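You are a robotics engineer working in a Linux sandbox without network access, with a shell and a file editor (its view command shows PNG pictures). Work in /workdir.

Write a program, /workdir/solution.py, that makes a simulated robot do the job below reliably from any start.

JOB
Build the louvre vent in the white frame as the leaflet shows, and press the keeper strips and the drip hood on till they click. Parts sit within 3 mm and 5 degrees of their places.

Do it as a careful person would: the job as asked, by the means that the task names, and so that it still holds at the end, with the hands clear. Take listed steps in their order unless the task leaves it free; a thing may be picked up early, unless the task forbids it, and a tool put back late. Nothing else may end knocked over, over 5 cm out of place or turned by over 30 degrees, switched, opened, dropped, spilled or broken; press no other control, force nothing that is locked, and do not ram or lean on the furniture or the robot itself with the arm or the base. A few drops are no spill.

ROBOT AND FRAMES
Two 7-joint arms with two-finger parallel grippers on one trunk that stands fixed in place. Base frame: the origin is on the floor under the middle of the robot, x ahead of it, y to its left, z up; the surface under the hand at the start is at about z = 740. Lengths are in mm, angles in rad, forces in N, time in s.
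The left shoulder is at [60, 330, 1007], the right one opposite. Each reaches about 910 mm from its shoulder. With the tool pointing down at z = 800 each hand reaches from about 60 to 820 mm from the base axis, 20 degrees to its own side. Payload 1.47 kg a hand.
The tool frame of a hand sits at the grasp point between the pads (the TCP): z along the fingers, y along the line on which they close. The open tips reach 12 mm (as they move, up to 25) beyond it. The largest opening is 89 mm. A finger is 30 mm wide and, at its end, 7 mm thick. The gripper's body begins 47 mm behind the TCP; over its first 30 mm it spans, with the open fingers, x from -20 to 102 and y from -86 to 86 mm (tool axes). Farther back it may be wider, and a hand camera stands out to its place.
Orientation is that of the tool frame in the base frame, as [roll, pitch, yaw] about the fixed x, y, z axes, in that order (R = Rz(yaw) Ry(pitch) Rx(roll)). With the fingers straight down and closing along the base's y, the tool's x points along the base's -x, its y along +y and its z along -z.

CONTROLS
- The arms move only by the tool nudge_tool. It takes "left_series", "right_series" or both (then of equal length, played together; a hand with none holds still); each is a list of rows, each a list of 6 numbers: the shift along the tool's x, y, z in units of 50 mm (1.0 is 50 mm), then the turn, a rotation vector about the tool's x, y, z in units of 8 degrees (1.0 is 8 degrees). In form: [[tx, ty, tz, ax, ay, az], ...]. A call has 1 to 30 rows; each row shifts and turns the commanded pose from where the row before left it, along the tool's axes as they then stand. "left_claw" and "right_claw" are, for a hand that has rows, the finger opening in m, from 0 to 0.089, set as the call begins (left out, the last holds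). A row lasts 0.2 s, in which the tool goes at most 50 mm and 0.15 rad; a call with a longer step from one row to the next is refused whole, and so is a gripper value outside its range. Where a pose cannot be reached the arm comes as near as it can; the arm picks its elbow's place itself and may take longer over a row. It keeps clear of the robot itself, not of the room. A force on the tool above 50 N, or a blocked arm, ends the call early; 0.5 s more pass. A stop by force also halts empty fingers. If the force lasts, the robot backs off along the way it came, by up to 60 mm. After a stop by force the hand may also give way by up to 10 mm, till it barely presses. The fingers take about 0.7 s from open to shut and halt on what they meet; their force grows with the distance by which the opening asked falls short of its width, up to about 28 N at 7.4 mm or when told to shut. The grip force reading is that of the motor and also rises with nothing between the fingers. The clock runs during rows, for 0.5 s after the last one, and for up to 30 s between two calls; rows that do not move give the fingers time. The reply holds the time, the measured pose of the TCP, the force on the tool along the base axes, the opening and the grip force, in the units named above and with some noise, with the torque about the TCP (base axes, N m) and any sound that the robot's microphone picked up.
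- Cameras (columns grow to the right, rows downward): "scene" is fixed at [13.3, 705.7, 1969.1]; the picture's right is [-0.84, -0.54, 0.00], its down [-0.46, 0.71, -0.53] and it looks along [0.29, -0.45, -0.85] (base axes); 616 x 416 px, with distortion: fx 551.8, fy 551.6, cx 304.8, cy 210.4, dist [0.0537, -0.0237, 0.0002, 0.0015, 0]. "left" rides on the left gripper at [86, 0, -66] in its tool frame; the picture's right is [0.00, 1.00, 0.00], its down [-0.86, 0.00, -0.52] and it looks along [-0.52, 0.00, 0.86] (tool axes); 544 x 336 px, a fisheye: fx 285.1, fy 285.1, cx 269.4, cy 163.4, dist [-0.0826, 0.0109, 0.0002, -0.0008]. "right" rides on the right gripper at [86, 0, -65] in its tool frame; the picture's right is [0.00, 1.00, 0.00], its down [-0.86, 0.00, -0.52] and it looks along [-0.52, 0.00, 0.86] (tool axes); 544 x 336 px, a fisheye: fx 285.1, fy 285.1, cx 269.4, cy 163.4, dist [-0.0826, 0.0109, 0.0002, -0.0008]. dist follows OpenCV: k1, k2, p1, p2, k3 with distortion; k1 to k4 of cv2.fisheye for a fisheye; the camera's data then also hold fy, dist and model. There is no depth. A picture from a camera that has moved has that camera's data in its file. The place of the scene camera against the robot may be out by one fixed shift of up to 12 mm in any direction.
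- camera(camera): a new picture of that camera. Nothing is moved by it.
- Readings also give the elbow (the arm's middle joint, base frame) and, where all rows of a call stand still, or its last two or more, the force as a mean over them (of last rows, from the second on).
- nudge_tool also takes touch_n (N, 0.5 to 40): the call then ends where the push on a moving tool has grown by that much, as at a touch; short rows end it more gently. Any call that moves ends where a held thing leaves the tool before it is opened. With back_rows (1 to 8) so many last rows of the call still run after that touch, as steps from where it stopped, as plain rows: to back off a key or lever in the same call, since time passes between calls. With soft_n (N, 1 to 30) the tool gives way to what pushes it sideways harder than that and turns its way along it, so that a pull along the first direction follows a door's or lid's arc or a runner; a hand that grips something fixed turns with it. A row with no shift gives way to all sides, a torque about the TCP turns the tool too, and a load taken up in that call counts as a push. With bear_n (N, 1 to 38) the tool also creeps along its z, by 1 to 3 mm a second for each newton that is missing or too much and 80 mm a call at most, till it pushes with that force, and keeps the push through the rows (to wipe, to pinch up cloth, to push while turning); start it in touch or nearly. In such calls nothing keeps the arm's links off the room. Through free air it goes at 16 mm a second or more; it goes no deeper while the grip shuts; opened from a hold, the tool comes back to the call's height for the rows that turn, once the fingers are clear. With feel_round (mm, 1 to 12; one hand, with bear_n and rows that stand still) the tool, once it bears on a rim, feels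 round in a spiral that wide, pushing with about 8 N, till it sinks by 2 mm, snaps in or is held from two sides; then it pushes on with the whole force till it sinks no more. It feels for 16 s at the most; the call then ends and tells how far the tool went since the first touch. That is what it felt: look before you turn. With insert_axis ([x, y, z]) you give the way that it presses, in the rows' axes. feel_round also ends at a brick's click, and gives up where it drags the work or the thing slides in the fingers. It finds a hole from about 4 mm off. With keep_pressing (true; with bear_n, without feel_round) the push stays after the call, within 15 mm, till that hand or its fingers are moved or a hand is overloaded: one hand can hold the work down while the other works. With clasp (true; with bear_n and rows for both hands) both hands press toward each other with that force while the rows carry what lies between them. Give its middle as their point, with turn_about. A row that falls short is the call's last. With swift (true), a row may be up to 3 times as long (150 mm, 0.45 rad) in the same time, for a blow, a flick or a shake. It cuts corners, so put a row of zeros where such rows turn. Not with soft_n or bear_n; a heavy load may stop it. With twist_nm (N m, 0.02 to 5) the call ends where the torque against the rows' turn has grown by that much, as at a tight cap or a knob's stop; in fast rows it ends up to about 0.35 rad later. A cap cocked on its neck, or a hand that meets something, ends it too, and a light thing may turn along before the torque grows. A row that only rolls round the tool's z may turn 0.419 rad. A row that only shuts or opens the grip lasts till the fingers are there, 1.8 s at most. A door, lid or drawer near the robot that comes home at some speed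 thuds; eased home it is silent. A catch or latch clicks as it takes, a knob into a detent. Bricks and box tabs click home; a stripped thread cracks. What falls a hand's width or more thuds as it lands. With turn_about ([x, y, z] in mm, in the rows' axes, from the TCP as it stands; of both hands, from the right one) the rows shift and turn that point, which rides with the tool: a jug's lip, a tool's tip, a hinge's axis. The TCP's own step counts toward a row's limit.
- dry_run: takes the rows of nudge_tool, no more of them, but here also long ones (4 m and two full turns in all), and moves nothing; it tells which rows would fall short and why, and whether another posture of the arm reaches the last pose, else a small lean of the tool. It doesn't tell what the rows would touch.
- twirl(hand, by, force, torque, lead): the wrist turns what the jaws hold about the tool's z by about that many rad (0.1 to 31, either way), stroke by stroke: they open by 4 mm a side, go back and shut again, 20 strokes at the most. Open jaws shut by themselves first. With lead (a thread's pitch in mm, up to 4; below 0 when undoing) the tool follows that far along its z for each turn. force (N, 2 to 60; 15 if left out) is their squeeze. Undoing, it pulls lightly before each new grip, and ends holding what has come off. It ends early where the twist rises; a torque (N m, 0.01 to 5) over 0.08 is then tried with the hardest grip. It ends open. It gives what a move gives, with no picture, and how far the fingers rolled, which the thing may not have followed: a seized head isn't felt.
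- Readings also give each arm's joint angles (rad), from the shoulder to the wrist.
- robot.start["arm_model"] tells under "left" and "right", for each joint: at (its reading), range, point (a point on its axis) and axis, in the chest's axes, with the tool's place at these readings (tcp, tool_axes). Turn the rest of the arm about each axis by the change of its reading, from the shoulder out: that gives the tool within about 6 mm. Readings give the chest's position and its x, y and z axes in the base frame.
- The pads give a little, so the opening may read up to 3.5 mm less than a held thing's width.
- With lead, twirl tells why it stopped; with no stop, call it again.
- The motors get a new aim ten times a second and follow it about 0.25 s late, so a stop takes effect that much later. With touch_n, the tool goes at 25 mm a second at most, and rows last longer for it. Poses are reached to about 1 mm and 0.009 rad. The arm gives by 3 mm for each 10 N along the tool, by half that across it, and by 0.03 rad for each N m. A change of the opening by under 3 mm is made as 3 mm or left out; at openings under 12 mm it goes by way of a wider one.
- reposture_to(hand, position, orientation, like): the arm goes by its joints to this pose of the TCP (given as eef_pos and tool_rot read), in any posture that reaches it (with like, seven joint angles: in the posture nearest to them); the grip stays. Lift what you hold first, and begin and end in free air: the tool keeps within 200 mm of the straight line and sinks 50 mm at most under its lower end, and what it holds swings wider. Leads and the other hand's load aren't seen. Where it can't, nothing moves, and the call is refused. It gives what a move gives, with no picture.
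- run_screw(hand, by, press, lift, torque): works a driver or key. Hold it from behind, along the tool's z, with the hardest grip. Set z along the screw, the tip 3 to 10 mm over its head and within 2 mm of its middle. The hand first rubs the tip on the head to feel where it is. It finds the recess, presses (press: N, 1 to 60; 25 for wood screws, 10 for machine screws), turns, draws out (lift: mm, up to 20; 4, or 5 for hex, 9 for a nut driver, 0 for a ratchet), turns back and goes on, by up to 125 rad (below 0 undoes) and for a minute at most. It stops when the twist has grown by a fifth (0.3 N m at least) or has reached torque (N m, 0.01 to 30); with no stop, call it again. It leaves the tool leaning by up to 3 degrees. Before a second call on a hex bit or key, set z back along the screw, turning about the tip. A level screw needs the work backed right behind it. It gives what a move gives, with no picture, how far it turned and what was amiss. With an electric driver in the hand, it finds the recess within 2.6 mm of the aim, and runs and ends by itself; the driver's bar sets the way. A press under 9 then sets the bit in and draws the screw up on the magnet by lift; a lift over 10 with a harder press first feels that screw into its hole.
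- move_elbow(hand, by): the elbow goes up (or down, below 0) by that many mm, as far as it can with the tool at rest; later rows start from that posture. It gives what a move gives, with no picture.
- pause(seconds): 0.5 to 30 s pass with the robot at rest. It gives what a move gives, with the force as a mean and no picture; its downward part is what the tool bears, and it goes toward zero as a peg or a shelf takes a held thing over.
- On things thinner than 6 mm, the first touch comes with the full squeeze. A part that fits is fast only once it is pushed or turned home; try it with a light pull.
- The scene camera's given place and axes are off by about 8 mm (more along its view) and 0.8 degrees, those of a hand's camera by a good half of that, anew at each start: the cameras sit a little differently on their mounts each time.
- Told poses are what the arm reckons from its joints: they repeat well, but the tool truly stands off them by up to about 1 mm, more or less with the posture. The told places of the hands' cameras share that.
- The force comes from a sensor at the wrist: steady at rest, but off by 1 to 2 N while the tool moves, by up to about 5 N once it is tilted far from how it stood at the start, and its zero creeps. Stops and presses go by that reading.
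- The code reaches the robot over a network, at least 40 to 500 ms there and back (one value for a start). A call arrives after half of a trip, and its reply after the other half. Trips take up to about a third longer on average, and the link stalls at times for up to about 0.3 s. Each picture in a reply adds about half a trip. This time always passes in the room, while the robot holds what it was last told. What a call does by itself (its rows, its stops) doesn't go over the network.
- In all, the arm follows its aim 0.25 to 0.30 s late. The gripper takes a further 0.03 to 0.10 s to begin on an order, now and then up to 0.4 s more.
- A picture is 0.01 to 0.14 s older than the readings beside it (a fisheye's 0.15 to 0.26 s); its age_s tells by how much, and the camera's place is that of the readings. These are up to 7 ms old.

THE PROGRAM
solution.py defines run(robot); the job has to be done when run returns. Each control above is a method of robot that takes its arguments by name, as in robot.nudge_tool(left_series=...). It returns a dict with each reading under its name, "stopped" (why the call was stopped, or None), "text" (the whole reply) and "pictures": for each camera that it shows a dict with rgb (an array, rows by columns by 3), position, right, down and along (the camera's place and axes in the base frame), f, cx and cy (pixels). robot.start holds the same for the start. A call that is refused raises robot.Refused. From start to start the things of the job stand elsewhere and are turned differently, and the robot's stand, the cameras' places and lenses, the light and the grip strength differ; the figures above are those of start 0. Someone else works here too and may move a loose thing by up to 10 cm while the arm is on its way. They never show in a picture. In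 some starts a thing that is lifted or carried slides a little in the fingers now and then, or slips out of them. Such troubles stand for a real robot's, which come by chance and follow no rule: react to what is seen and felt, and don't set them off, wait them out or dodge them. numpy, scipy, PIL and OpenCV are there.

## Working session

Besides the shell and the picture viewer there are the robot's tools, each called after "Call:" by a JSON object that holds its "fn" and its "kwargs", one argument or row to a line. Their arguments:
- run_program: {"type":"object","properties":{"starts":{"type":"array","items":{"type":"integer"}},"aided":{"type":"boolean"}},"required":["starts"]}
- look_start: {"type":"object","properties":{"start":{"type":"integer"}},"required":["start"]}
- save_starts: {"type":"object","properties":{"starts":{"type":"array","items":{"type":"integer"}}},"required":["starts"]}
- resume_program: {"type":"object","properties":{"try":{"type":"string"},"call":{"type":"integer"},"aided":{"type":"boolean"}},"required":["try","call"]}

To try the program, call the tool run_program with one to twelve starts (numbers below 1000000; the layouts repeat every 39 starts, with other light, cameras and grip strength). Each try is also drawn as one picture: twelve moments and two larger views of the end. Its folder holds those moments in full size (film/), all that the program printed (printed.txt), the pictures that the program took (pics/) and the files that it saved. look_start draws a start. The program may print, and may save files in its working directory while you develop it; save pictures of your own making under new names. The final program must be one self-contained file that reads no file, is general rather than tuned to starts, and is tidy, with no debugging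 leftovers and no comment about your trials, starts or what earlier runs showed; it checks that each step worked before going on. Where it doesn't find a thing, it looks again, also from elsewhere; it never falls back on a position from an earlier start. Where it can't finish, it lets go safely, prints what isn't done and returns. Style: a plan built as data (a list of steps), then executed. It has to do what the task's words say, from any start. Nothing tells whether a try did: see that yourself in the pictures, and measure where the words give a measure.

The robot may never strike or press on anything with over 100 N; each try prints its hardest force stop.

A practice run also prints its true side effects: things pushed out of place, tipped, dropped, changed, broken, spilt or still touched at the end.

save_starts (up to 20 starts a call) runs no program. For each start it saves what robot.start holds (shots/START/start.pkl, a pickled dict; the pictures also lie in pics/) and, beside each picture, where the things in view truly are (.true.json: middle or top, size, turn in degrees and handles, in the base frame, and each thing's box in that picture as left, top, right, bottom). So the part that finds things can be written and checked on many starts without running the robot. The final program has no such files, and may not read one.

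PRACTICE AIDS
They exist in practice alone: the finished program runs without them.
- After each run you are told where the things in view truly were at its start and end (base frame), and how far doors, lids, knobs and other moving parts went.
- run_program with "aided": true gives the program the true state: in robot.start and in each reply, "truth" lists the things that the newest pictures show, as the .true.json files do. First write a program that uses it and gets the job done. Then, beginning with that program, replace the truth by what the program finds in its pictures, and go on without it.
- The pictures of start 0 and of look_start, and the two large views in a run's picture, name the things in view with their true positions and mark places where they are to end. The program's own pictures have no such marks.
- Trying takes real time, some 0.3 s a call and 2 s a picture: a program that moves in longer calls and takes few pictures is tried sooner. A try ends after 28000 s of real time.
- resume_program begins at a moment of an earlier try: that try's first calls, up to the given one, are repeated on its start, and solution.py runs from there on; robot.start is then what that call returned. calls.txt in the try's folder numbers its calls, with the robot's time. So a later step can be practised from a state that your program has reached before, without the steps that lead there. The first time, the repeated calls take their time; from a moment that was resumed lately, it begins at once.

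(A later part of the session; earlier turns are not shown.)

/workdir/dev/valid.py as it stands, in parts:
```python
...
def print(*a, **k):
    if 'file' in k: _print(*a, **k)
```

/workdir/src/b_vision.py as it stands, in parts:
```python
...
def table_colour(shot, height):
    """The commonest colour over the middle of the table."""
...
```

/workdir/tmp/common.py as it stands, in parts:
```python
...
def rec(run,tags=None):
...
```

```bash
cd /workdir; cat dev/dbg.py dev/drops.py dev/only.py; cat tmp/ed.py; cat tmp/common.py; cat tmp/dr.py; cat tmp/q.py
```

```text
# ---- debugging suffix
import pickle, time, traceback
np.set_printoptions(precision=2, suppress=True, linewidth=200)
LOG = open('log.txt', 'w', buffering=1); REC = []; CTX = {'tag': '', 'n': 0, 'b': None}
def log(*a): print('%3d' % CTX['n'], *a, file=LOG)
def wrap(owner, name, after=None, before=None):
    raw = owner.__dict__[name] if isinstance(owner, type) else owner[name]
    static = isinstance(raw, staticmethod); f = raw.__func__ if static else raw
    def g(*a, **k):
        old = CTX['tag']; CTX['tag'] = name if name not in ('call', 'shoot', 'feel', 'move', 'swing_to') else old
        if before: before(*a, **k)
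        t = time.process_time()
        try: r = f(*a, **k)
        except Trouble as e:
            if not getattr(e, 'seen', 0): log('   TROUBLE in', name, e); e.seen = 1
            raise
        finally: CTX['tag'] = old
        CTX['dt'] = time.process_time() - t
        if after: after(r, *a, **k)
        return r
    if isinstance(owner, type): setattr(owner, name, staticmethod(g) if static else g)
    else: owner[name] = g
def P(p): return '(%.1f %.1f %.1f|%.1f)' % (*p[:3, 3], heading(p))
def _call(r, h, control, **k):
    CTX['n'] += 1
    if h.reading('grip_force') > 10: CTX['gap'] = h.gap
    for l in h.readings['text'].split('\n'):
        if 'heard' in l: log('   ', l, 'F', h.reading('ft_force'))
    if r and "row's line" not in r: log('    STOP', r)
wrap(Hand, 'call', _call)
def _shoot(s, h):
    CTX['n'] += 1; b = CTX['b']
    REC.append(dict(joints=h.joints, leverage=s.leverage, side=h.side, tool=s.tool, gap=h.gap, mount=h.mount, cal=h.calibrated, tag=CTX['tag'], n=CTX['n'],
                    pic=dict(rgb=s.rgb.astype(np.uint8), f=s.focal[0], fy=s.focal[1], cx=s.centre[0], cy=s.centre[1], dist=list(s.lens[3::-1])),
                    load=h.load and (h.load.kind.name, h.load.pose), fixed=[(t.kind.name, t.pose) for t in b.fixed], loose=[(t.kind.name, t.pose) for t in b.loose], focus=CTX.get('focus')))
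wrap(Hand, 'shoot', _shoot)
_fit = fit_edges
def fit_edges(*a, **k):
    r = _fit(*a, **k); CTX['fits'] = (CTX.get('fits', []) + [r])[-16:]; return r
def focus(part): CTX['focus'] = (part.kind.name, part.pose)
wrap(Builder, '__init__', lambda r, b, robot: CTX.update(b=b))
wrap(globals(), 'calibrate', lambda r, *a: log('calibrate', r is not None and P(r), 'sup', np.array([f.support for f in CTX['fits'][-7:]]), *[h.offsets for h in a[0]], '%.0fs' % CTX['dt']))
wrap(globals(), 'search', lambda r, kind, n, shots, *a: log('search', kind.name, len(shots), '%.1fs' % CTX['dt'], ' '.join('%.2f%s' % (t.merit, P(t.pose)) for t in r[:n + 1])))
wrap(Builder, 'attempt', None, lambda b, step: log('==', step.task, 't', b.hands[0].readings['time_s']))
def G(g):
    z = g.tool[:3, 2]; return 'grasp(%.0f %.0f %.0f|lean %.0f %.0f|yaw %.0f)' % (*g.tool[:3, 3], math.degrees(math.asin(-z[0])), math.degrees(math.asin(-z[1])), heading(g.tool))
wrap(Builder, 'plan_carry', lambda c, b, part, step: log(' plan', P(part.pose), None) if c is None else log(' plan', P(part.pose), c.hand.side, G(c.grasp), ' > '.join(map(P, c.track)) if c.track else 'lean %.0f' % math.degrees(math.acos(min(1, c.variant[2, 2]))), '%.1fs' % CTX['dt']))
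wrap(Builder, 'look_over', None, lambda b, part, c: focus(part))
wrap(Builder, 'confirm', lambda r, b, part, s: log(' confirm', r, difference(CTX['focus'][1], part.pose)[[0, 1, 2, 5]], 'sup', np.array([f.support for f in CTX['fits'][-14::2]]), '%.2f' % CTX['fits'][-1].support, CTX['fits'][-1].count))
wrap(Builder, 'pick_up', lambda r, b, part, h, g: log(' picked gap', h.gap, 'grip', h.reading('grip_force')))
wrap(Builder, 'measure', lambda r, h: log(' measure load', difference(inv(CTX['b'].in_hand[2].tool), h.load.pose), 'sup', np.array([f.support for f in CTX['fits'][-3:]]), 'gap', h.gap))
def _feel(r, h):
    CTX['feels'] = (CTX.get('feels', []) + [r])[-8:]
    if CTX['tag'] == 'lead_in':
        if CTX.get('free') is None: CTX['free'] = r; return
        ax = CTX['way'][0][:3, :3]; d = (r - CTX['free']) @ ax
        log('   at', difference(CTX['way'][-1], h.pose @ h.load.pose)[:3], 'F', d[0], 'M', d[1].round())
wrap(Hand, 'feel', _feel)
wrap(Builder, 'lead_in', lambda r, b, h, way, step: log(' lead_in ->', r, difference(way[-1], h.pose @ h.load.pose)[:3], 'F', h.reading('ft_force')), lambda b, h, way, step: CTX.update(free=None, way=way))
wrap(Builder, 'descend')
_move = Hand.move
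def move(h, *a, **k):
    r = _move(h, *a, **k)
    if CTX['tag'] == 'bear': CTX['bear'].append(h.reading('ft_force').round().astype(int).tolist())
    return r
Hand.move = move
wrap(Hand, 'bear', lambda r, h, p, f: log('   bear', p, len(CTX['bear']), CTX['bear'][-4:]), lambda *a: CTX.update(bear=[]))
wrap(Builder, 'slide', lambda r, b, part, h, g, t: log(' slid to', P(part.pose), 'gap', CTX.get('gap')))
wrap(globals(), 'table_edge', lambda r, shots, f: log('edge', difference(f, r)[0]))
wrap(Builder, 'stroke', lambda r, b, part, s, e, f=0: log('  stroke', f, 'N short %.1f' % r, difference(part.pose, e)[:3]))
for _n in ('set_down', 'let_go', 'build_in', 'approach'): wrap(Builder, _n)
_routes = Bench.routes
def routes(self, hand, end):
    for i, r in enumerate(_routes(self, hand, end)):
        CTX['detour'] = i; CTX['tries'] = CTX.get('tries', 0) + 1
        yield r
Bench.routes = routes
wrap(Bench, 'swing_to', lambda r, b, h, p, o=None: CTX['tries'] > 2 and log('    route', CTX['tries'], 'detour', CTX['detour'], h.joints), lambda b, h, p, o=None: CTX.update(tries=0))
_swing = Hand.swing
def swing(self, joints):
    try: _swing(self, joints)
    except self.robot.Refused as e: log('    REFUSED', self.side, self.joints, '->', joints, e); raise
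    if abs(self.joints - joints).max() > 0.1: log('    other posture', joints, self.joints)
Hand.swing = swing
_run = run
def run(robot):
    t = time.time()
    try: _run(robot)
    except Exception: traceback.print_exc(file=LOG); raise
    finally:
        log('end: cpu %.0f wall %.0f' % (time.process_time(), time.time() - t)); pickle.dump(REC, open('rec.pkl', 'wb'))

# ---- deliberate drops: pictures for the search of fallen parts
def _run(robot):
    b = Builder(robot)
    b.survey({SCREEN: 1, COMB: 2, KEEPER: 2, HOOD: 1, SLAT: 7})
    rng = np.random.default_rng(int(b.frame.pose[0, 3] * 1000)); truths = []
    for i in (3, 10, 1, 0, 11, 4, 2, 12, 5):
        step = PLAN[i]; log('==', step.task)
        try:
            for _ in range(4):
                part, carry = b.approach(step)
                if carry.grasp not in SLIDING + TURNING: break
                b.slide(part, carry.hand, carry.grasp, carry.track)
            hand = carry.hand
            b.pick_up(part, hand, carry.grasp)
            f = rng.choice([0, rng.uniform(0, 0.3), rng.uniform(0.1, 0.6)]); roll = rng.choice([0, 25, -25, 45, -45]) * (1 if step.kind is not SCREEN else 0.3)
            here = hand.aim @ hand.load.pose
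            goal = shift(*(b.frame.pose - here)[:2, 3] * f) @ shift(60 * (step.kind is HOOD)) @ here @ turn('z', 40 * f * rng.normal()) @ turn('x', roll) @ inv(hand.load.pose)
            hand.move(b.raised(hand.gap, hand.load, goal))
            at = hand.pose @ hand.load.pose
            hand.grip(60); hand.load, b.in_hand = None, None
            CTX['focus'] = (step.kind.name, at); CTX['tag'] = 'drop%d' % len(truths)
            b.look(np.r_[at[:2, 3], b.table], 5)
            CTX['tag'] = ''
            truths.append(b.hands[0].readings.get('truth')); log('DROP', len(truths) - 1, step.kind.name, P(at), 'f %.2f roll %d' % (f, roll))
            pickle.dump(truths, open('truths.pkl', 'wb'))
        except Trouble: b.let_go()
    b.park()
_carry_out = Builder.carry_out
ONLY = (0, 1, 2, 12)
Builder.carry_out = lambda b, step: _carry_out(b, step) if any(step is PLAN[i] for i in ONLY) else None
def sub(f,a,b):
    f='/workdir/'+f; s=open(f).read(); assert s.count(a)==1,(f,s.count(a),a); open(f,'w').write(s.replace(a,b))
def between(f,a,b,new):
    f='/workdir/'+f; s=open(f).read(); i=s.index(a); j=s.index(b,i+1) if b else len(s); open(f,'w').write(s[:i]+new+s[j:])

A,B,C,D,E,F,G=[f'src/{n}.py' for n in 'a_geometry b_vision c_find d_robot e_plan f_bench g_job'.split()]
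import pickle,glob,time,sys,os
for f in sorted(glob.glob('/workdir/src/[abc]_*.py')): exec(compile(open(f).read(),f,'exec'))
exec(open('/workdir/dev/pv.py').read())
np.set_printoptions(precision=2,suppress=True,linewidth=170)
lay=pickle.load(open('/workdir/tmp/lay.pkl','rb'))
M0=np.eye(4); M0[:3,:3]=np.array([[0,1,0],[-0.8566,0,-0.5159],[-0.5159,0,0.8566]]).T; M0[:3,3]=86.5,0,-66.4
def mkshot(h,pic,T,gap,lev=None):
    h.pose,h.gap,h.leverage=T,gap,lev; return Shot(h,pic)
class H:
    def __init__(s): s.mount=M0.copy(); s.calibrated=False
def load(s):
    V=pickle.load(open(f'/workdir/runs/021_start{s}/views.pkl','rb')); hands={'left':H(),'right':H()}; out=[]
    for v in V:
        T=np.eye(4); T[:3,3]=v['pose'][0]; T[:3,:3]=v['pose'][1]
        sh=mkshot(hands[v['h']],v['pic'],T,v['gap']); sh.tag=v['tag']; out.append(sh)
    return list(hands.values()),out
def true_frame(s):
    S=[t['centre'] for t in lay[s%39] if t['name']=='louvre slat']; return shift(np.median([s[0] for s in S])+44,np.median([s[1] for s in S])-270,740)
STARTS=(0,4,7,9,15,18,22,26,29,30,32,38)
def truth(s,kind):
    nm={'screen':'insect screen','comb':'black slat comb','slat':'louvre slat','keeper strip':'white keeper strip','drip hood':'drip hood','leaflet':'leaflet'}
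    if kind is FRAME: return [true_frame(s)@shift(1)]
    T=lay[s%39]
    if kind is LEAFLET: T=[t for t in pickle.load(open(f'/workdir/runs/021_start{s}/things.pkl','rb')) if t['name']=='leaflet' and -200<t['centre'][1]<400]
    out=[]
    for t in T:
        if t['name']==nm[kind.name]:
            P=shift(*t['centre'][:2],t['foot_top_z'][0])@turn('z',t['yaw']+(90 if kind in(SCREEN,COMB,KEEPER) else 0))
            out.append(P@shift(0,-96.5) if kind is LEAFLET else P)
    return out
def err(s,kind,P):
    best=None
    for T in truth(s,kind):
        for f in ((0,180) if kind in (SCREEN,SLAT,KEEPER) else (0,)):
            d=difference(T@turn('z',f),P)[[0,1,2,5]]
            if best is None or norm(d)<norm(best): best=d
    return best if best is not None else np.full(4,999.)
def calibrated(s):
    cal=pickle.load(open('/workdir/tmp/cal.pkl','rb')); hands,shots=load(s)
    for h,m in zip(hands,cal[s][1]): h.mount=m
    return hands,shots,cal[s][0]
AREA=(240,1080,-640,700)
def draw(sh,things,sc=1.5,gam=0.8):
    im=cv2.resize((255*(sh.rgb/255)**gam).astype(np.uint8),None,fx=sc,fy=sc,interpolation=cv2.INTER_CUBIC)
    for t in things:
        idx,px,n=visible_edges(sh,t.kind.shape,inv(sh.camera)@t.pose,())
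        for p in px: cv2.circle(im,tuple(np.round(((p+.5)*sc-.5)*8).astype(int)),6,(255,0,255),-1,cv2.LINE_AA,3)
    return np.ascontiguousarray(im[::-1,::-1])
KINDS={k.name:k for k in (FRAME,LEAFLET,SCREEN,COMB,SLAT,KEEPER,HOOD)}
def rec(run,tags=None):
    out=[]
    for r in pickle.load(open(glob.glob(f'/workdir/runs/{int(run):03d}_*/rec.pkl')[0] if str(run).isdigit() else f'/workdir/runs/{run}/rec.pkl','rb')):
        if tags and r['tag'] not in tags: continue
        h=H(); h.mount=r['mount']; h.calibrated=r['cal']; h.side=r['side']
        sh=mkshot(h,r['pic'],r['tool'],r['gap'],r.get('leverage')); sh.tag=r['tag']; sh.joints=r.get('joints'); sh.n=r['n']; sh.gap=r['gap']
        sh.load=r['load'] and Thing(KINDS[r['load'][0]],r['load'][1]); sh.focus=r['focus'] and Thing(KINDS[r['focus'][0]],r['focus'][1])
        sh.fixed=[Thing(KINDS[n],p) for n,p in r['fixed']]; sh.loose=[Thing(KINDS[n],p) for n,p in r['loose']]
        out.append(sh)
    return out
import os
exec(open('/workdir/tmp/common.py').read().replace('[abc]_',os.environ.get('PARTS','[a-f]_')))
NM={'screen':'insect screen','comb':'black slat comb','slat':'louvre slat','keeper strip':'white keeper strip','drip hood':'drip hood'}
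def drops(s,run='046'):
    S=rec(f'{run}_start{s}'); T=pickle.load(open(f'/workdir/runs/{run}_start{s}/truths.pkl','rb')); out=[]
    for k,t in enumerate(T):
        shots=[x for x in S if x.tag=='drop%d'%k]
        if shots: out.append((f'{s}.{k}',shots,[u for u in t or [] if u['name']==NM[shots[0].focus.kind.name]]))
    return out
def crop(sh,p,things=(),w=330,h=250,sc=1.0):
    im=draw(sh,things,sc); c=(np.array(sh.rgb.shape[1::-1])-sh.project(p))*sc
    x=int(np.clip(c[0]-w/2,0,im.shape[1]-w)); y=int(np.clip(c[1]-h/2,0,im.shape[0]-h)); return im[y:y+h,x:x+w].copy()
def sheet(ims,cols=5):
    ims=ims+[ims[0]*0]*(-len(ims)%cols); cv2.imwrite('/workdir/tmp/a.png',np.vstack([np.hstack(ims[i:i+cols]) for i in range(0,len(ims),cols)])[...,::-1])
def label(im,t): cv2.putText(im,t,(3,14),0,0.5,(255,255,0),1,cv2.LINE_AA); return im
def centre(t): return moved(t.pose,(t.kind.hull.low+t.kind.hull.high)/2)
def perr(t,tr):
    c=centre(t); u=min(tr,key=lambda u:norm(c-u['centre'])) if tr else None
    if u is None: return np.full(4,999.)
    d=(c-u['centre'])@t.pose[:3,:3]; tilt=math.degrees(math.acos(np.clip(t.pose[2,2],-1,1)))
    return np.r_[d,min(abs(tilt-u['tilt']),abs(180-tilt-u['tilt']) if t.kind is SLAT else 999)]
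def context(shots):
    sh=shots[0]; first=[t for t in FIRST(sh) if t.pose[2,3]>742]
    return sh.fixed+sh.loose,[Thing(RACKS[p.kind],p.pose@shift(z=740-p.pose[2,3])) for p in first]
exec(open('tmp/dr.py').read())
ims=[]
for s in map(int,sys.argv[1:]):
    first=[x for x in rec(f'046_start{s}',['look_over'])][0].loose; FIRST=lambda sh:first; extra=[]
    for name,shots,tr in drops(s):
        k=shots[0].focus.kind; others,racks=context(shots); t=time.time(); others=others+[e for e in extra if not (k is HOOD and e.kind is SCREEN)]
        tr=[u for u in tr if all(norm(centre(o)-u['centre'])>5 for o in others)]
        x,y=shots[0].focus.pose[:2,3]; area=(x-230,x+230,y-230,y+230)
        h=Hunt(k,shots,740,others,racks); b=h.best(area,[t.pose for t in search(k,1,shots,area,740,others)[:2]])
        if b is None: print('NONE',name,k.name,max(f.merit for f in h.found)); continue
        R=sorted(h.found,key=lambda r:-r.merit); e=perr(b,tr); good=norm(e[:3])<4 and e[3]<12
        alt=[r for r in R if norm(centre(r)-centre(b))>6 or (k is not SLAT and r.pose[:3,2]@b.pose[:3,2]<0.8)]; 
        print('OK ' if good else 'BAD',name,k.name[:6],'%.1fs'%(time.time()-t),'tilt',[u['tilt'] for u in tr],b.astray,'err',e.round(1),'merit %.0f sup %.2f n %d'%(b.merit,b.fit.support,b.fit.count),'alt %.0f %.2f'%(alt[0].merit,alt[0].fit.support) if alt else '',flush=True)
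        if good: extra.append(b)
        pickle.dump((b.pose,good),open(f'tmp/fall_{name}.pkl','wb'))
```

```bash
cd /workdir; ls runs | tail -40; for r in 047_start158 045_start151 045_start136; do echo "== $r"; grep -n -i -E "TROUBLE|STOP|thud" runs/$r/log.txt | head -8; tail -3 runs/$r/printed.txt | cut -c1-300; done; grep -l -E "left the tool|leaves|slipped|thud" runs/04[3-7]*/log.txt
```

```text
042_start50
042_start52
042_start53
042_start57
042_start77
042_start80
043_start43
044_start39
044_start43
044_start50
045_start119
045_start122
045_start124
045_start127
045_start129
045_start132
045_start134
045_start135
045_start136
045_start149
045_start151
045_start155
046_start21
046_start22
046_start26
046_start3
046_start4
046_start9
047_start158
047_start163
047_start166
047_start167
047_start169
047_start170
047_start171
047_start174
047_start175
047_start188
047_start190
047_start194
== 047_start158
78:294     STOP stopped in row 4 (left hand): the held thing left the tool; the commanded pose is now the measured one
79:294    TROUBLE in pick_up the left hand was stopped: stopped in row 4 (left hand): the held thing left the tool; the commanded pose is now the measured one
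102:377     STOP stopped in row 4 (left hand): the held thing left the tool; the commanded pose is now the measured one
103:377    TROUBLE in pick_up the left hand was stopped: stopped in row 4 (left hand): the held thing left the tool; the commanded pose is now the measured one
115:444    TROUBLE in approach no slat is to be found within reach
122:490    TROUBLE in approach no slat is to be found within reach
129:534    TROUBLE in approach no slat is to be found within reach
136:579    TROUBLE in approach no slat is to be found within reach
Stopped: no slat is to be found within reach. Not done: start the last slat in its slots by the near wall and let it slide home; press a keeper strip onto the left comb; press a keeper strip onto the right comb; press the drip hood onto the far wall
== 045_start151
56:240     STOP stopped in row 4 (left hand): the held thing left the tool; the commanded pose is now the measured one
57:240    TROUBLE in pick_up the left hand was stopped: stopped in row 4 (left hand): the held thing left the tool; the commanded pose is now the measured one
97:385     STOP stopped in row 4 (left hand): the held thing left the tool; the commanded pose is now the measured one
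98:385    TROUBLE in pick_up the left hand was stopped: stopped in row 4 (left hand): the held thing left the tool; the commanded pose is now the measured one
127:519    TROUBLE in build_in the keeper strip does not go in
150:629    TROUBLE in build_in the keeper strip does not go in
173:737    TROUBLE in build_in the keeper strip does not go in
196:851    TROUBLE in build_in the keeper strip does not go in
Stopped: the keeper strip does not go in. Not done: press a keeper strip onto the left comb; press a keeper strip onto the right comb; press the drip hood onto the far wall
== 045_start136
105:421    TROUBLE in pick_up the part is not in the fingers
115:460     STOP stopped in row 5 (left hand): the held thing left the tool; the commanded pose is now the measured one
116:460    TROUBLE in pick_up the left hand was stopped: stopped in row 5 (left hand): the held thing left the tool; the commanded pose is now the measured one
122:473    TROUBLE in pick_up something keeps the hand from the keeper strip
128:486    TROUBLE in pick_up something keeps the hand from the keeper strip
132:496    TROUBLE in pick_up something keeps the hand from the keeper strip
138:509    TROUBLE in pick_up something keeps the hand from the keeper strip
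142:519    TROUBLE in pick_up something keeps the hand from the keeper strip
Stopped: something keeps the hand from the keeper strip. Not done: press a keeper strip onto the right comb; press the drip hood onto the far wall
runs/044_start39/log.txt
runs/044_start43/log.txt
runs/044_start50/log.txt
runs/045_start119/log.txt
runs/045_start136/log.txt
runs/045_start151/log.txt
runs/045_start155/log.txt
runs/046_start21/log.txt
runs/046_start22/log.txt
runs/046_start26/log.txt
runs/046_start3/log.txt
runs/046_start4/log.txt
runs/046_start9/log.txt
runs/047_start158/log.txt
runs/047_start174/log.txt
runs/047_start175/log.txt
runs/047_start194/log.txt
```

```bash
cd /workdir; for r in runs/04[2-7]*; do [ -f $r/log.txt ] && grep -H -E "STOP|TROUBLE|thud" $r/log.txt | head -3 | cut -c1-220; done; cat tmp/p1.py
```

```text
runs/042_start110/log.txt:367    TROUBLE in pick_up the part is not in the fingers
runs/042_start110/log.txt:380     STOP stopped in row 4 (left hand): the held thing left the tool; the commanded pose is now the measured one
runs/042_start110/log.txt:380    TROUBLE in pick_up the left hand was stopped: stopped in row 4 (left hand): the held thing left the tool; the commanded pose is now the measured one
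runs/042_start42/log.txt:271     STOP stopped in row 4 (left hand): the held thing left the tool; the commanded pose is now the measured one
runs/042_start42/log.txt:271    TROUBLE in pick_up the left hand was stopped: stopped in row 4 (left hand): the held thing left the tool; the commanded pose is now the measured one
runs/042_start43/log.txt:402     STOP stopped in row 4 (left hand): the held thing left the tool; the commanded pose is now the measured one
runs/042_start43/log.txt:402    TROUBLE in pick_up the left hand was stopped: stopped in row 4 (left hand): the held thing left the tool; the commanded pose is now the measured one
runs/042_start43/log.txt:457     STOP stopped in row 30 (right hand): the force on the tool passed its limit at 50 N (the readings are from after the stop); the commanded pose is now the measured one
runs/042_start48/log.txt:122     STOP stopped in row 4 (left hand): the held thing left the tool; the commanded pose is now the measured one
runs/042_start48/log.txt:122    TROUBLE in pick_up the left hand was stopped: stopped in row 4 (left hand): the held thing left the tool; the commanded pose is now the measured one
runs/042_start48/log.txt:136     STOP stopped in row 4 (right hand): the held thing left the tool; the commanded pose is now the measured one
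runs/042_start49/log.txt:334    TROUBLE in plan_carry the slat cannot be reached
runs/042_start49/log.txt:334    TROUBLE in plan_carry the slat cannot be reached
runs/042_start49/log.txt:334    TROUBLE in plan_carry the slat cannot be reached
runs/042_start57/log.txt:347     STOP stopped in row 4 (left hand): the held thing left the tool; the commanded pose is now the measured one
runs/042_start57/log.txt:347    TROUBLE in pick_up the left hand was stopped: stopped in row 4 (left hand): the held thing left the tool; the commanded pose is now the measured one
runs/042_start57/log.txt:368     STOP stopped in row 4 (left hand): the held thing left the tool; the commanded pose is now the measured one
runs/042_start77/log.txt:561     STOP stopped in row 2 (left hand): the arm was blocked; the commanded pose is now the measured one
runs/042_start77/log.txt:561    TROUBLE in bear the left hand was stopped: stopped in row 2 (left hand): the arm was blocked; the commanded pose is now the measured one
runs/042_start77/log.txt:599    TROUBLE in swing_to the left hand finds no free way
runs/042_start80/log.txt:388    TROUBLE in plan_carry the slat cannot be reached
runs/042_start80/log.txt:388    TROUBLE in plan_carry the slat cannot be reached
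runs/042_start80/log.txt:388    TROUBLE in plan_carry the slat cannot be reached
runs/044_start39/log.txt:232     STOP stopped in row 5 (right hand): the held thing left the tool; the commanded pose is now the measured one
runs/044_start39/log.txt:246     STOP stopped in row 4 (right hand): the held thing left the tool; the commanded pose is now the measured one
runs/044_start39/log.txt:293     STOP stopped in row 3 (right hand): the held thing left the tool; the commanded pose is now the measured one
runs/044_start43/log.txt: 95     STOP stopped in row 4 (right hand): the held thing left the tool; the commanded pose is now the measured one
runs/044_start43/log.txt: 95    TROUBLE in pick_up the right hand was stopped: stopped in row 4 (right hand): the held thing left the tool; the commanded pose is now the measured one
runs/044_start43/log.txt:114    TROUBLE in pick_up the part is not in the fingers
runs/044_start50/log.txt:188    TROUBLE in build_in the comb does not go in
runs/044_start50/log.txt:296     STOP stopped in row 1 (right hand): the force on the tool passed its limit at 50 N (the readings are from after the stop); the commanded pose is now the measured one
runs/044_start50/log.txt:316     STOP stopped in row 1 (right hand): the held thing left the tool; the commanded pose is now the measured one
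runs/045_start119/log.txt:188     STOP stopped in row 1 (left hand): the held thing left the tool; the commanded pose is now the measured one
runs/045_start119/log.txt:188    TROUBLE in pick_up the left hand was stopped: stopped in row 1 (left hand): the held thing left the tool; the commanded pose is now the measured one
runs/045_start119/log.txt:257    TROUBLE in attempt the slat has been lost
runs/045_start127/log.txt:393    TROUBLE in pick_up something keeps the hand from the keeper strip
runs/045_start134/log.txt:156    TROUBLE in build_in the screen does not go in
runs/045_start134/log.txt:234    TROUBLE in build_in the screen does not go in
runs/045_start134/log.txt:312    TROUBLE in build_in the screen does not go in
runs/045_start136/log.txt:421    TROUBLE in pick_up the part is not in the fingers
runs/045_start136/log.txt:460     STOP stopped in row 5 (left hand): the held thing left the tool; the commanded pose is now the measured one
runs/045_start136/log.txt:460    TROUBLE in pick_up the left hand was stopped: stopped in row 5 (left hand): the held thing left the tool; the commanded pose is now the measured one
runs/045_start151/log.txt:240     STOP stopped in row 4 (left hand): the held thing left the tool; the commanded pose is now the measured one
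runs/045_start151/log.txt:240    TROUBLE in pick_up the left hand was stopped: stopped in row 4 (left hand): the held thing left the tool; the commanded pose is now the measured one
runs/045_start151/log.txt:385     STOP stopped in row 4 (left hand): the held thing left the tool; the commanded pose is now the measured one
runs/045_start155/log.txt:122     STOP stopped in row 4 (left hand): the held thing left the tool; the commanded pose is now the measured one
runs/045_start155/log.txt:122    TROUBLE in pick_up the left hand was stopped: stopped in row 4 (left hand): the held thing left the tool; the commanded pose is now the measured one
runs/045_start155/log.txt:513     STOP stopped in row 2 (left hand): the arm was blocked; the commanded pose is now the measured one
runs/046_start21/log.txt:154     heard: thud F [-0.3 -0.2 -0.8]
runs/046_start22/log.txt:125     heard: thud F [-0.6  0.4  0.2]
runs/046_start22/log.txt:182     heard: thud F [ 0.2 -0.1  0.1]
runs/046_start22/log.txt:212     heard: thud, thud F [-0.9  2.1 -0.4]
runs/046_start26/log.txt:156     heard: thud F [ 0.4  0.4 -0.1]
runs/046_start26/log.txt:213     heard: thud F [-0.1 -0.2 -0.4]
runs/046_start26/log.txt:299     heard: thud F [ 5.3  1.  14.5]
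runs/046_start3/log.txt:156     heard: thud F [ 0.  -0.1 -0.2]
runs/046_start3/log.txt:270     heard: thud F [0.3 0.  0. ]
runs/046_start4/log.txt: 96     heard: thud F [-0.3 -0.2 -0.5]
runs/046_start4/log.txt:120    TROUBLE in pick_up the part is not in the fingers
runs/046_start4/log.txt:232    TROUBLE in pick_up something keeps the hand from the slat
runs/046_start9/log.txt:122    TROUBLE in pick_up the part is not in the fingers
runs/046_start9/log.txt:207     heard: thud F [ 0.1  0.2 -0.3]
runs/046_start9/log.txt:261    TROUBLE in pick_up something keeps the hand from the comb
runs/047_start158/log.txt:294     STOP stopped in row 4 (left hand): the held thing left the tool; the commanded pose is now the measured one
runs/047_start158/log.txt:294    TROUBLE in pick_up the left hand was stopped: stopped in row 4 (left hand): the held thing left the tool; the commanded pose is now the measured one
runs/047_start158/log.txt:377     STOP stopped in row 4 (left hand): the held thing left the tool; the commanded pose is now the measured one
runs/047_start163/log.txt:236    TROUBLE in build_in the comb does not go in
runs/047_start174/log.txt:123     STOP stopped in row 5 (right hand): the held thing left the tool; the commanded pose is now the measured one
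runs/047_start174/log.txt:123    TROUBLE in pick_up the right hand was stopped: stopped in row 5 (right hand): the held thing left the tool; the commanded pose is now the measured one
runs/047_start175/log.txt:475     STOP stopped in row 23 (right hand): the held thing left the tool; the commanded pose is now the measured one
runs/047_start194/log.txt:231    TROUBLE in build_in the comb does not go in
runs/047_start194/log.txt:234     STOP stopped in row 30 (right hand): the held thing left the tool; the commanded pose is now the measured one
runs/047_start194/log.txt:234    TROUBLE in descend the right hand was stopped: stopped in row 30 (right hand): the held thing left the tool; the commanded pose is now the measured one
exec(open('/workdir/tmp/common.py').read().replace('[abc]_','[a-g]_'))
class R:
    start=pickle.load(open('/workdir/shots/0/start.pkl','rb'))
def G(g):
    z = g.tool[:3, 2]; return '(%d,%d|%d,%d)' % tuple(round(v) for v in (g.tool[0, 3], g.tool[2,3], math.degrees(math.asin(-z[0])), math.degrees(math.asin(-z[1]))))
def setup(s):
    b=Builder(R); F=truth(s,FRAME)[0]; b.frame=Thing(FRAME,F); b.fixed=[b.frame]; b.top=Thing(TABLE_TOP,F@shift(-199))
    L=[t for t in lay[s] if t['name']=='leaflet']
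    if L: b.fixed.append(Thing(LEAFLET,shift(*L[0]['centre'][:2],740)@turn('z',L[0]['yaw'])@shift(0,-96.5)))
    for k in (SCREEN,COMB,KEEPER,HOOD,SLAT): b.loose+=[Thing(k,p) for p in truth(s,k)]
    b.racks={p:Thing(RACKS[p.kind],p.pose@shift(z=740-p.pose[2,3])) for p in b.loose if p.pose[2,3]>742}
    return b,F
#MAIN
KS=os.environ.get('K','ibwdl')
for s in (map(int,sys.argv[1:]) if len(sys.argv)>1 else range(39)):
    b,F=setup(s); out=[]; t=time.time()
    for st in PLAN:
        part=[p for p in b.loose if p.kind is st.kind][0]; o=st.kind.name[0]
        if st.kind.name[0] in KS or 'K' not in os.environ:
            try:
                for i in range(4):
                    c=b.plan_carry(part,st); o+=c.hand.side[0].upper()+G(c.grasp)+('TIP' if c.grasp.upset[2,2]<0.999 else '')
                    if not c.track: o+='' if c.variant[2,2]>0.9999 else 'LEAN%.0f'%math.degrees(math.acos(c.variant[2,2])); break
                    part.pose=c.track[-1]; o+='TW' if c.grasp in TURNING else ''; o+=''.join('>%d,%d|%d'%(*(p-F)[:2,3],heading(p)) for p in c.track)+' '
            except Trouble as e: o+=' FAIL'
            if st.kind is not SLAT or 'FAIL' in o or '>' in o: out.append(o)
        b.loose.remove(part); part.pose=F@st.seat; b.fixed.append(part)
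    print(s,'%.0fs'%(time.time()-t),' '.join(out),flush=True)
```

```bash
cd /workdir; export OMP_NUM_THREADS=1 OPENBLAS_NUM_THREADS=1; grep -H "confirm False" runs/04[4-7]*/log.txt | cut -c1-200 | head -20; cat > tmp/tc.py <<'E'
exec(open('tmp/dr.py').read())
for r in sorted(glob.glob('runs/04[67]_*')):
    S=rec(r[5:]); 
    for side in ('left','right'):
        c=np.array([table_colour(s,740) for s in S if s.side==side and not s.load]); q=c[:,0]/c[:,2]; m=c.mean(1)
        print(r[5:],side,len(c),np.median(c,0),'R/B',np.percentile(q,[0,10,50,90,100]),'mean',np.percentile(m,[0,10,50,90,100]).round())
E
python3 tmp/tc.py
```

```text
runs/044_start50/log.txt:277  confirm False [-0.21  7.45  0.    1.45] sup [0.28 0.38 0.29 0.33 0.22] 0.20 166
runs/045_start136/log.txt:427  confirm False [-21.2   -6.47   0.    -0.99] sup [0.32 0.33 0.34 0.32 0.28 0.29 0.32] 0.28 173
runs/045_start151/log.txt:390  confirm False [-57.22  -3.06   0.     2.17] sup [0.26 0.19 0.23 0.22 0.21 0.22 0.21] 0.23 173
runs/045_start155/log.txt:664  confirm False [41.84 -0.6   0.    0.29] sup [0.49 0.41 0.43 0.48 0.4  0.37 0.46] 0.48 123
runs/045_start155/log.txt:735  confirm False [ 1.11 -1.42  0.    0.  ] sup [0.49 0.41 0.49 0.31 0.37 0.36 0.37] 0.50 138
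runs/045_start155/log.txt:749  confirm False [28.87 11.76  0.    0.05] sup [0.32 0.31 0.3  0.43 0.3  0.32 0.29] 0.33 178
runs/045_start155/log.txt:801  confirm False [-22.16  -7.75   0.    -2.52] sup [0.35 0.35 0.45 0.44 0.49 0.35 0.35] 0.35 138
runs/045_start155/log.txt:843  confirm False [ 0.16 -0.13  0.   -0.  ] sup [0.26 0.28 0.35 0.28 0.29 0.29 0.26] 0.36 178
runs/046_start4/log.txt:184  confirm False [40.58  7.13  0.    1.56] sup [0.12 0.13 0.13 0.13 0.11 0.14 0.13] 0.12 173
runs/046_start9/log.txt:186  confirm False [57.53 18.9   0.    1.46] sup [0.13 0.14 0.11 0.19 0.13 0.16 0.12] 0.12 173
runs/047_start158/log.txt:382  confirm False [-38.01 -13.28   0.     0.81] sup [0.15 0.17 0.44 0.43 0.45 0.2  0.43] 0.12 106
runs/047_start158/log.txt:396  confirm False [  3.45 -10.97   0.     0.24] sup [0.11 0.13 0.13 0.13 0.3  0.11 0.16] 0.08 106
runs/047_start158/log.txt:440  confirm False [  2.4  -10.09   0.    -2.96] sup [0.12 0.11 0.23 0.12 0.3  0.13 0.15] 0.16 106
runs/047_start158/log.txt:444  confirm False [ 26.55 -12.44   0.    -1.15] sup [0.17 0.17 0.18 0.17 0.27 0.18 0.17] 0.16 106
runs/047_start158/log.txt:486  confirm False [  1.87 -14.23   0.     4.07] sup [0.15 0.14 0.14 0.16 0.2  0.14 0.13] 0.12 106
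runs/047_start158/log.txt:490  confirm False [ 31.24 -13.04   0.    -1.14] sup [0.2  0.19 0.24 0.17 0.32 0.19 0.2 ] 0.14 106
runs/047_start158/log.txt:531  confirm False [ 31.78 -12.71   0.     0.38] sup [0.16 0.16 0.23 0.16 0.29 0.17 0.21] 0.16 106
runs/047_start158/log.txt:534  confirm False [ 8.1  -6.96  0.   -6.22] sup [0.15 0.22 0.15 0.18 0.23 0.17 0.23] 0.14 106
runs/047_start158/log.txt:575  confirm False [ 25.39 -13.87   0.     0.35] sup [0.2  0.16 0.24 0.19 0.32 0.18 0.21] 0.14 106
runs/047_start158/log.txt:579  confirm False [  3.17 -10.6    0.    -3.92] sup [0.11 0.12 0.14 0.09 0.3  0.12 0.21] 0.11 106Traceback (most recent call last):
  File "/workdir/tmp/tc.py", line 5, in <module>
    c=np.array([table_colour(s,740) for s in S if s.side==side and not s.load]); q=c[:,0]/c[:,2]; m=c.mean(1)
                                                  ^^^^^^
AttributeError: 'Shot' object has no attribute 'side'
```

```bash
cd /workdir; export OMP_NUM_THREADS=1 OPENBLAS_NUM_THREADS=1; sed -i 's/s.side==side/s.hand.side==side/' tmp/tc.py; python3 tmp/tc.py
```

```text
046_start21 left 45 [173.11 162.33 148.63] R/B [1.05 1.16 1.17 1.17 1.18] mean [141. 151. 161. 171. 212.]
046_start21 right 36 [172.46 164.17 148.33] R/B [1.15 1.15 1.16 1.16 1.18] mean [146. 153. 162. 172. 176.]
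046_start22 left 52 [170.23 154.47 132.63] R/B [1.26 1.27 1.27 1.29 1.3 ] mean [133. 142. 153. 164. 178.]
046_start22 right 29 [172.03 159.08 135.3 ] R/B [1.26 1.26 1.27 1.28 1.28] mean [131. 145. 155. 164. 175.]
046_start26 left 37 [177.03 171.15 157.52] R/B [1.01 1.11 1.12 1.13 1.14] mean [150. 158. 169. 184. 205.]
046_start26 right 39 [163.   154.13 138.43] R/B [0.97 1.06 1.17 1.18 1.81] mean [ 30. 127. 152. 177. 193.]
046_start3 left 43 [193.89 183.84 162.75] R/B [1.   1.19 1.2  1.21 1.21] mean [147. 153. 180. 224. 258.]
046_start3 right 40 [187.81 188.24 169.94] R/B [0.99 1.09 1.1  1.11 1.67] mean [140. 166. 182. 199. 243.]
046_start4 left 41 [183.11 168.59 147.91] R/B [1.13 1.23 1.24 1.25 1.72] mean [ 95. 152. 167. 178. 189.]
046_start4 right 30 [197.83 171.8  144.57] R/B [1.33 1.35 1.36 1.36 2.11] mean [147. 159. 171. 185. 195.]
046_start9 left 47 [179.01 167.53 145.  ] R/B [1.12 1.23 1.23 1.24 1.24] mean [149. 156. 164. 175. 205.]
046_start9 right 29 [178.32 164.89 142.99] R/B [1.23 1.24 1.25 1.26 1.26] mean [146. 152. 162. 176. 181.]
047_start158 left 58 [142.3  130.5  117.09] R/B [1.2  1.21 1.22 1.22 1.24] mean [114. 120. 130. 137. 142.]
047_start158 right 82 [169.86 166.11 154.4 ] R/B [1.08 1.09 1.1  1.1  1.12] mean [140. 151. 163. 176. 191.]
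047_start163 left 21 [189.36 172.53 150.43] R/B [1.25 1.25 1.26 1.26 1.27] mean [150. 160. 171. 185. 191.]
047_start163 right 21 [215.47 211.26 190.03] R/B [1.13 1.13 1.14 1.14 1.15] mean [180. 196. 206. 227. 234.]
047_start166 left 21 [209.03 194.27 174.05] R/B [1.01 1.19 1.2  1.2  1.21] mean [177. 184. 192. 210. 257.]
047_start166 right 19 [193.38 179.14 162.74] R/B [1.06 1.17 1.19 1.19 1.2 ] mean [158. 165. 178. 186. 217.]
047_start167 left 24 [233.24 214.72 187.44] R/B [1.23 1.24 1.24 1.25 1.25] mean [189. 204. 212. 230. 237.]
047_start167 right 16 [182.16 171.54 151.57] R/B [1.19 1.2  1.2  1.21 1.21] mean [154. 162. 168. 173. 182.]
047_start169 left 21 [177.66 166.22 143.03] R/B [1.23 1.23 1.24 1.25 1.25] mean [147. 149. 162. 172. 178.]
047_start169 right 19 [173.52 161.22 136.74] R/B [1.25 1.27 1.27 1.28 1.29] mean [ 86. 150. 157. 167. 172.]
047_start170 left 26 [205.33 190.52 169.71] R/B [1.09 1.2  1.21 1.21 1.21] mean [166. 179. 189. 199. 222.]
047_start170 right 14 [193.67 172.4  145.84] R/B [1.32 1.32 1.33 1.34 1.34] mean [158. 160. 171. 185. 194.]
047_start171 left 25 [168.99 159.89 145.18] R/B [1.15 1.16 1.16 1.17 1.17] mean [145. 152. 158. 169. 174.]
047_start171 right 15 [149.43 149.91 138.66] R/B [1.06 1.07 1.07 1.08 1.08] mean [131. 139. 146. 155. 160.]
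047_start174 left 24 [179.63 166.6  144.68] R/B [1.23 1.24 1.25 1.26 1.26] mean [146. 153. 164. 170. 176.]
047_start174 right 19 [151.88 140.45 120.01] R/B [1.25 1.26 1.27 1.28 1.28] mean [123. 127. 138. 148. 153.]
047_start175 left 27 [160.71 150.03 134.72] R/B [1.18 1.18 1.19 1.2  1.22] mean [135. 140. 148. 160. 163.]
047_start175 right 18 [155.07 144.73 127.68] R/B [1.19 1.2  1.21 1.22 1.23] mean [133. 136. 142. 158. 160.]
047_start188 left 26 [167.4  171.25 161.04] R/B [1.03 1.03 1.04 1.05 1.07] mean [150. 154. 167. 179. 185.]
047_start188 right 17 [184.77 181.33 165.85] R/B [1.05 1.1  1.12 1.12 1.12] mean [132. 164. 177. 190. 196.]
047_start190 left 20 [183.74 177.16 162.18] R/B [1.13 1.13 1.14 1.14 1.15] mean [158. 163. 174. 184. 188.]
047_start190 right 20 [184.36 181.66 167.12] R/B [1.02 1.08 1.1  1.11 1.11] mean [151. 165. 178. 186. 193.]
047_start194 left 27 [193.95 179.2  161.06] R/B [1.19 1.2  1.21 1.21 1.21] mean [149. 165. 178. 190. 196.]
047_start194 right 16 [194.98 182.37 162.41] R/B [1.1  1.19 1.2  1.21 1.21] mean [162. 168. 180. 192. 206.]
```

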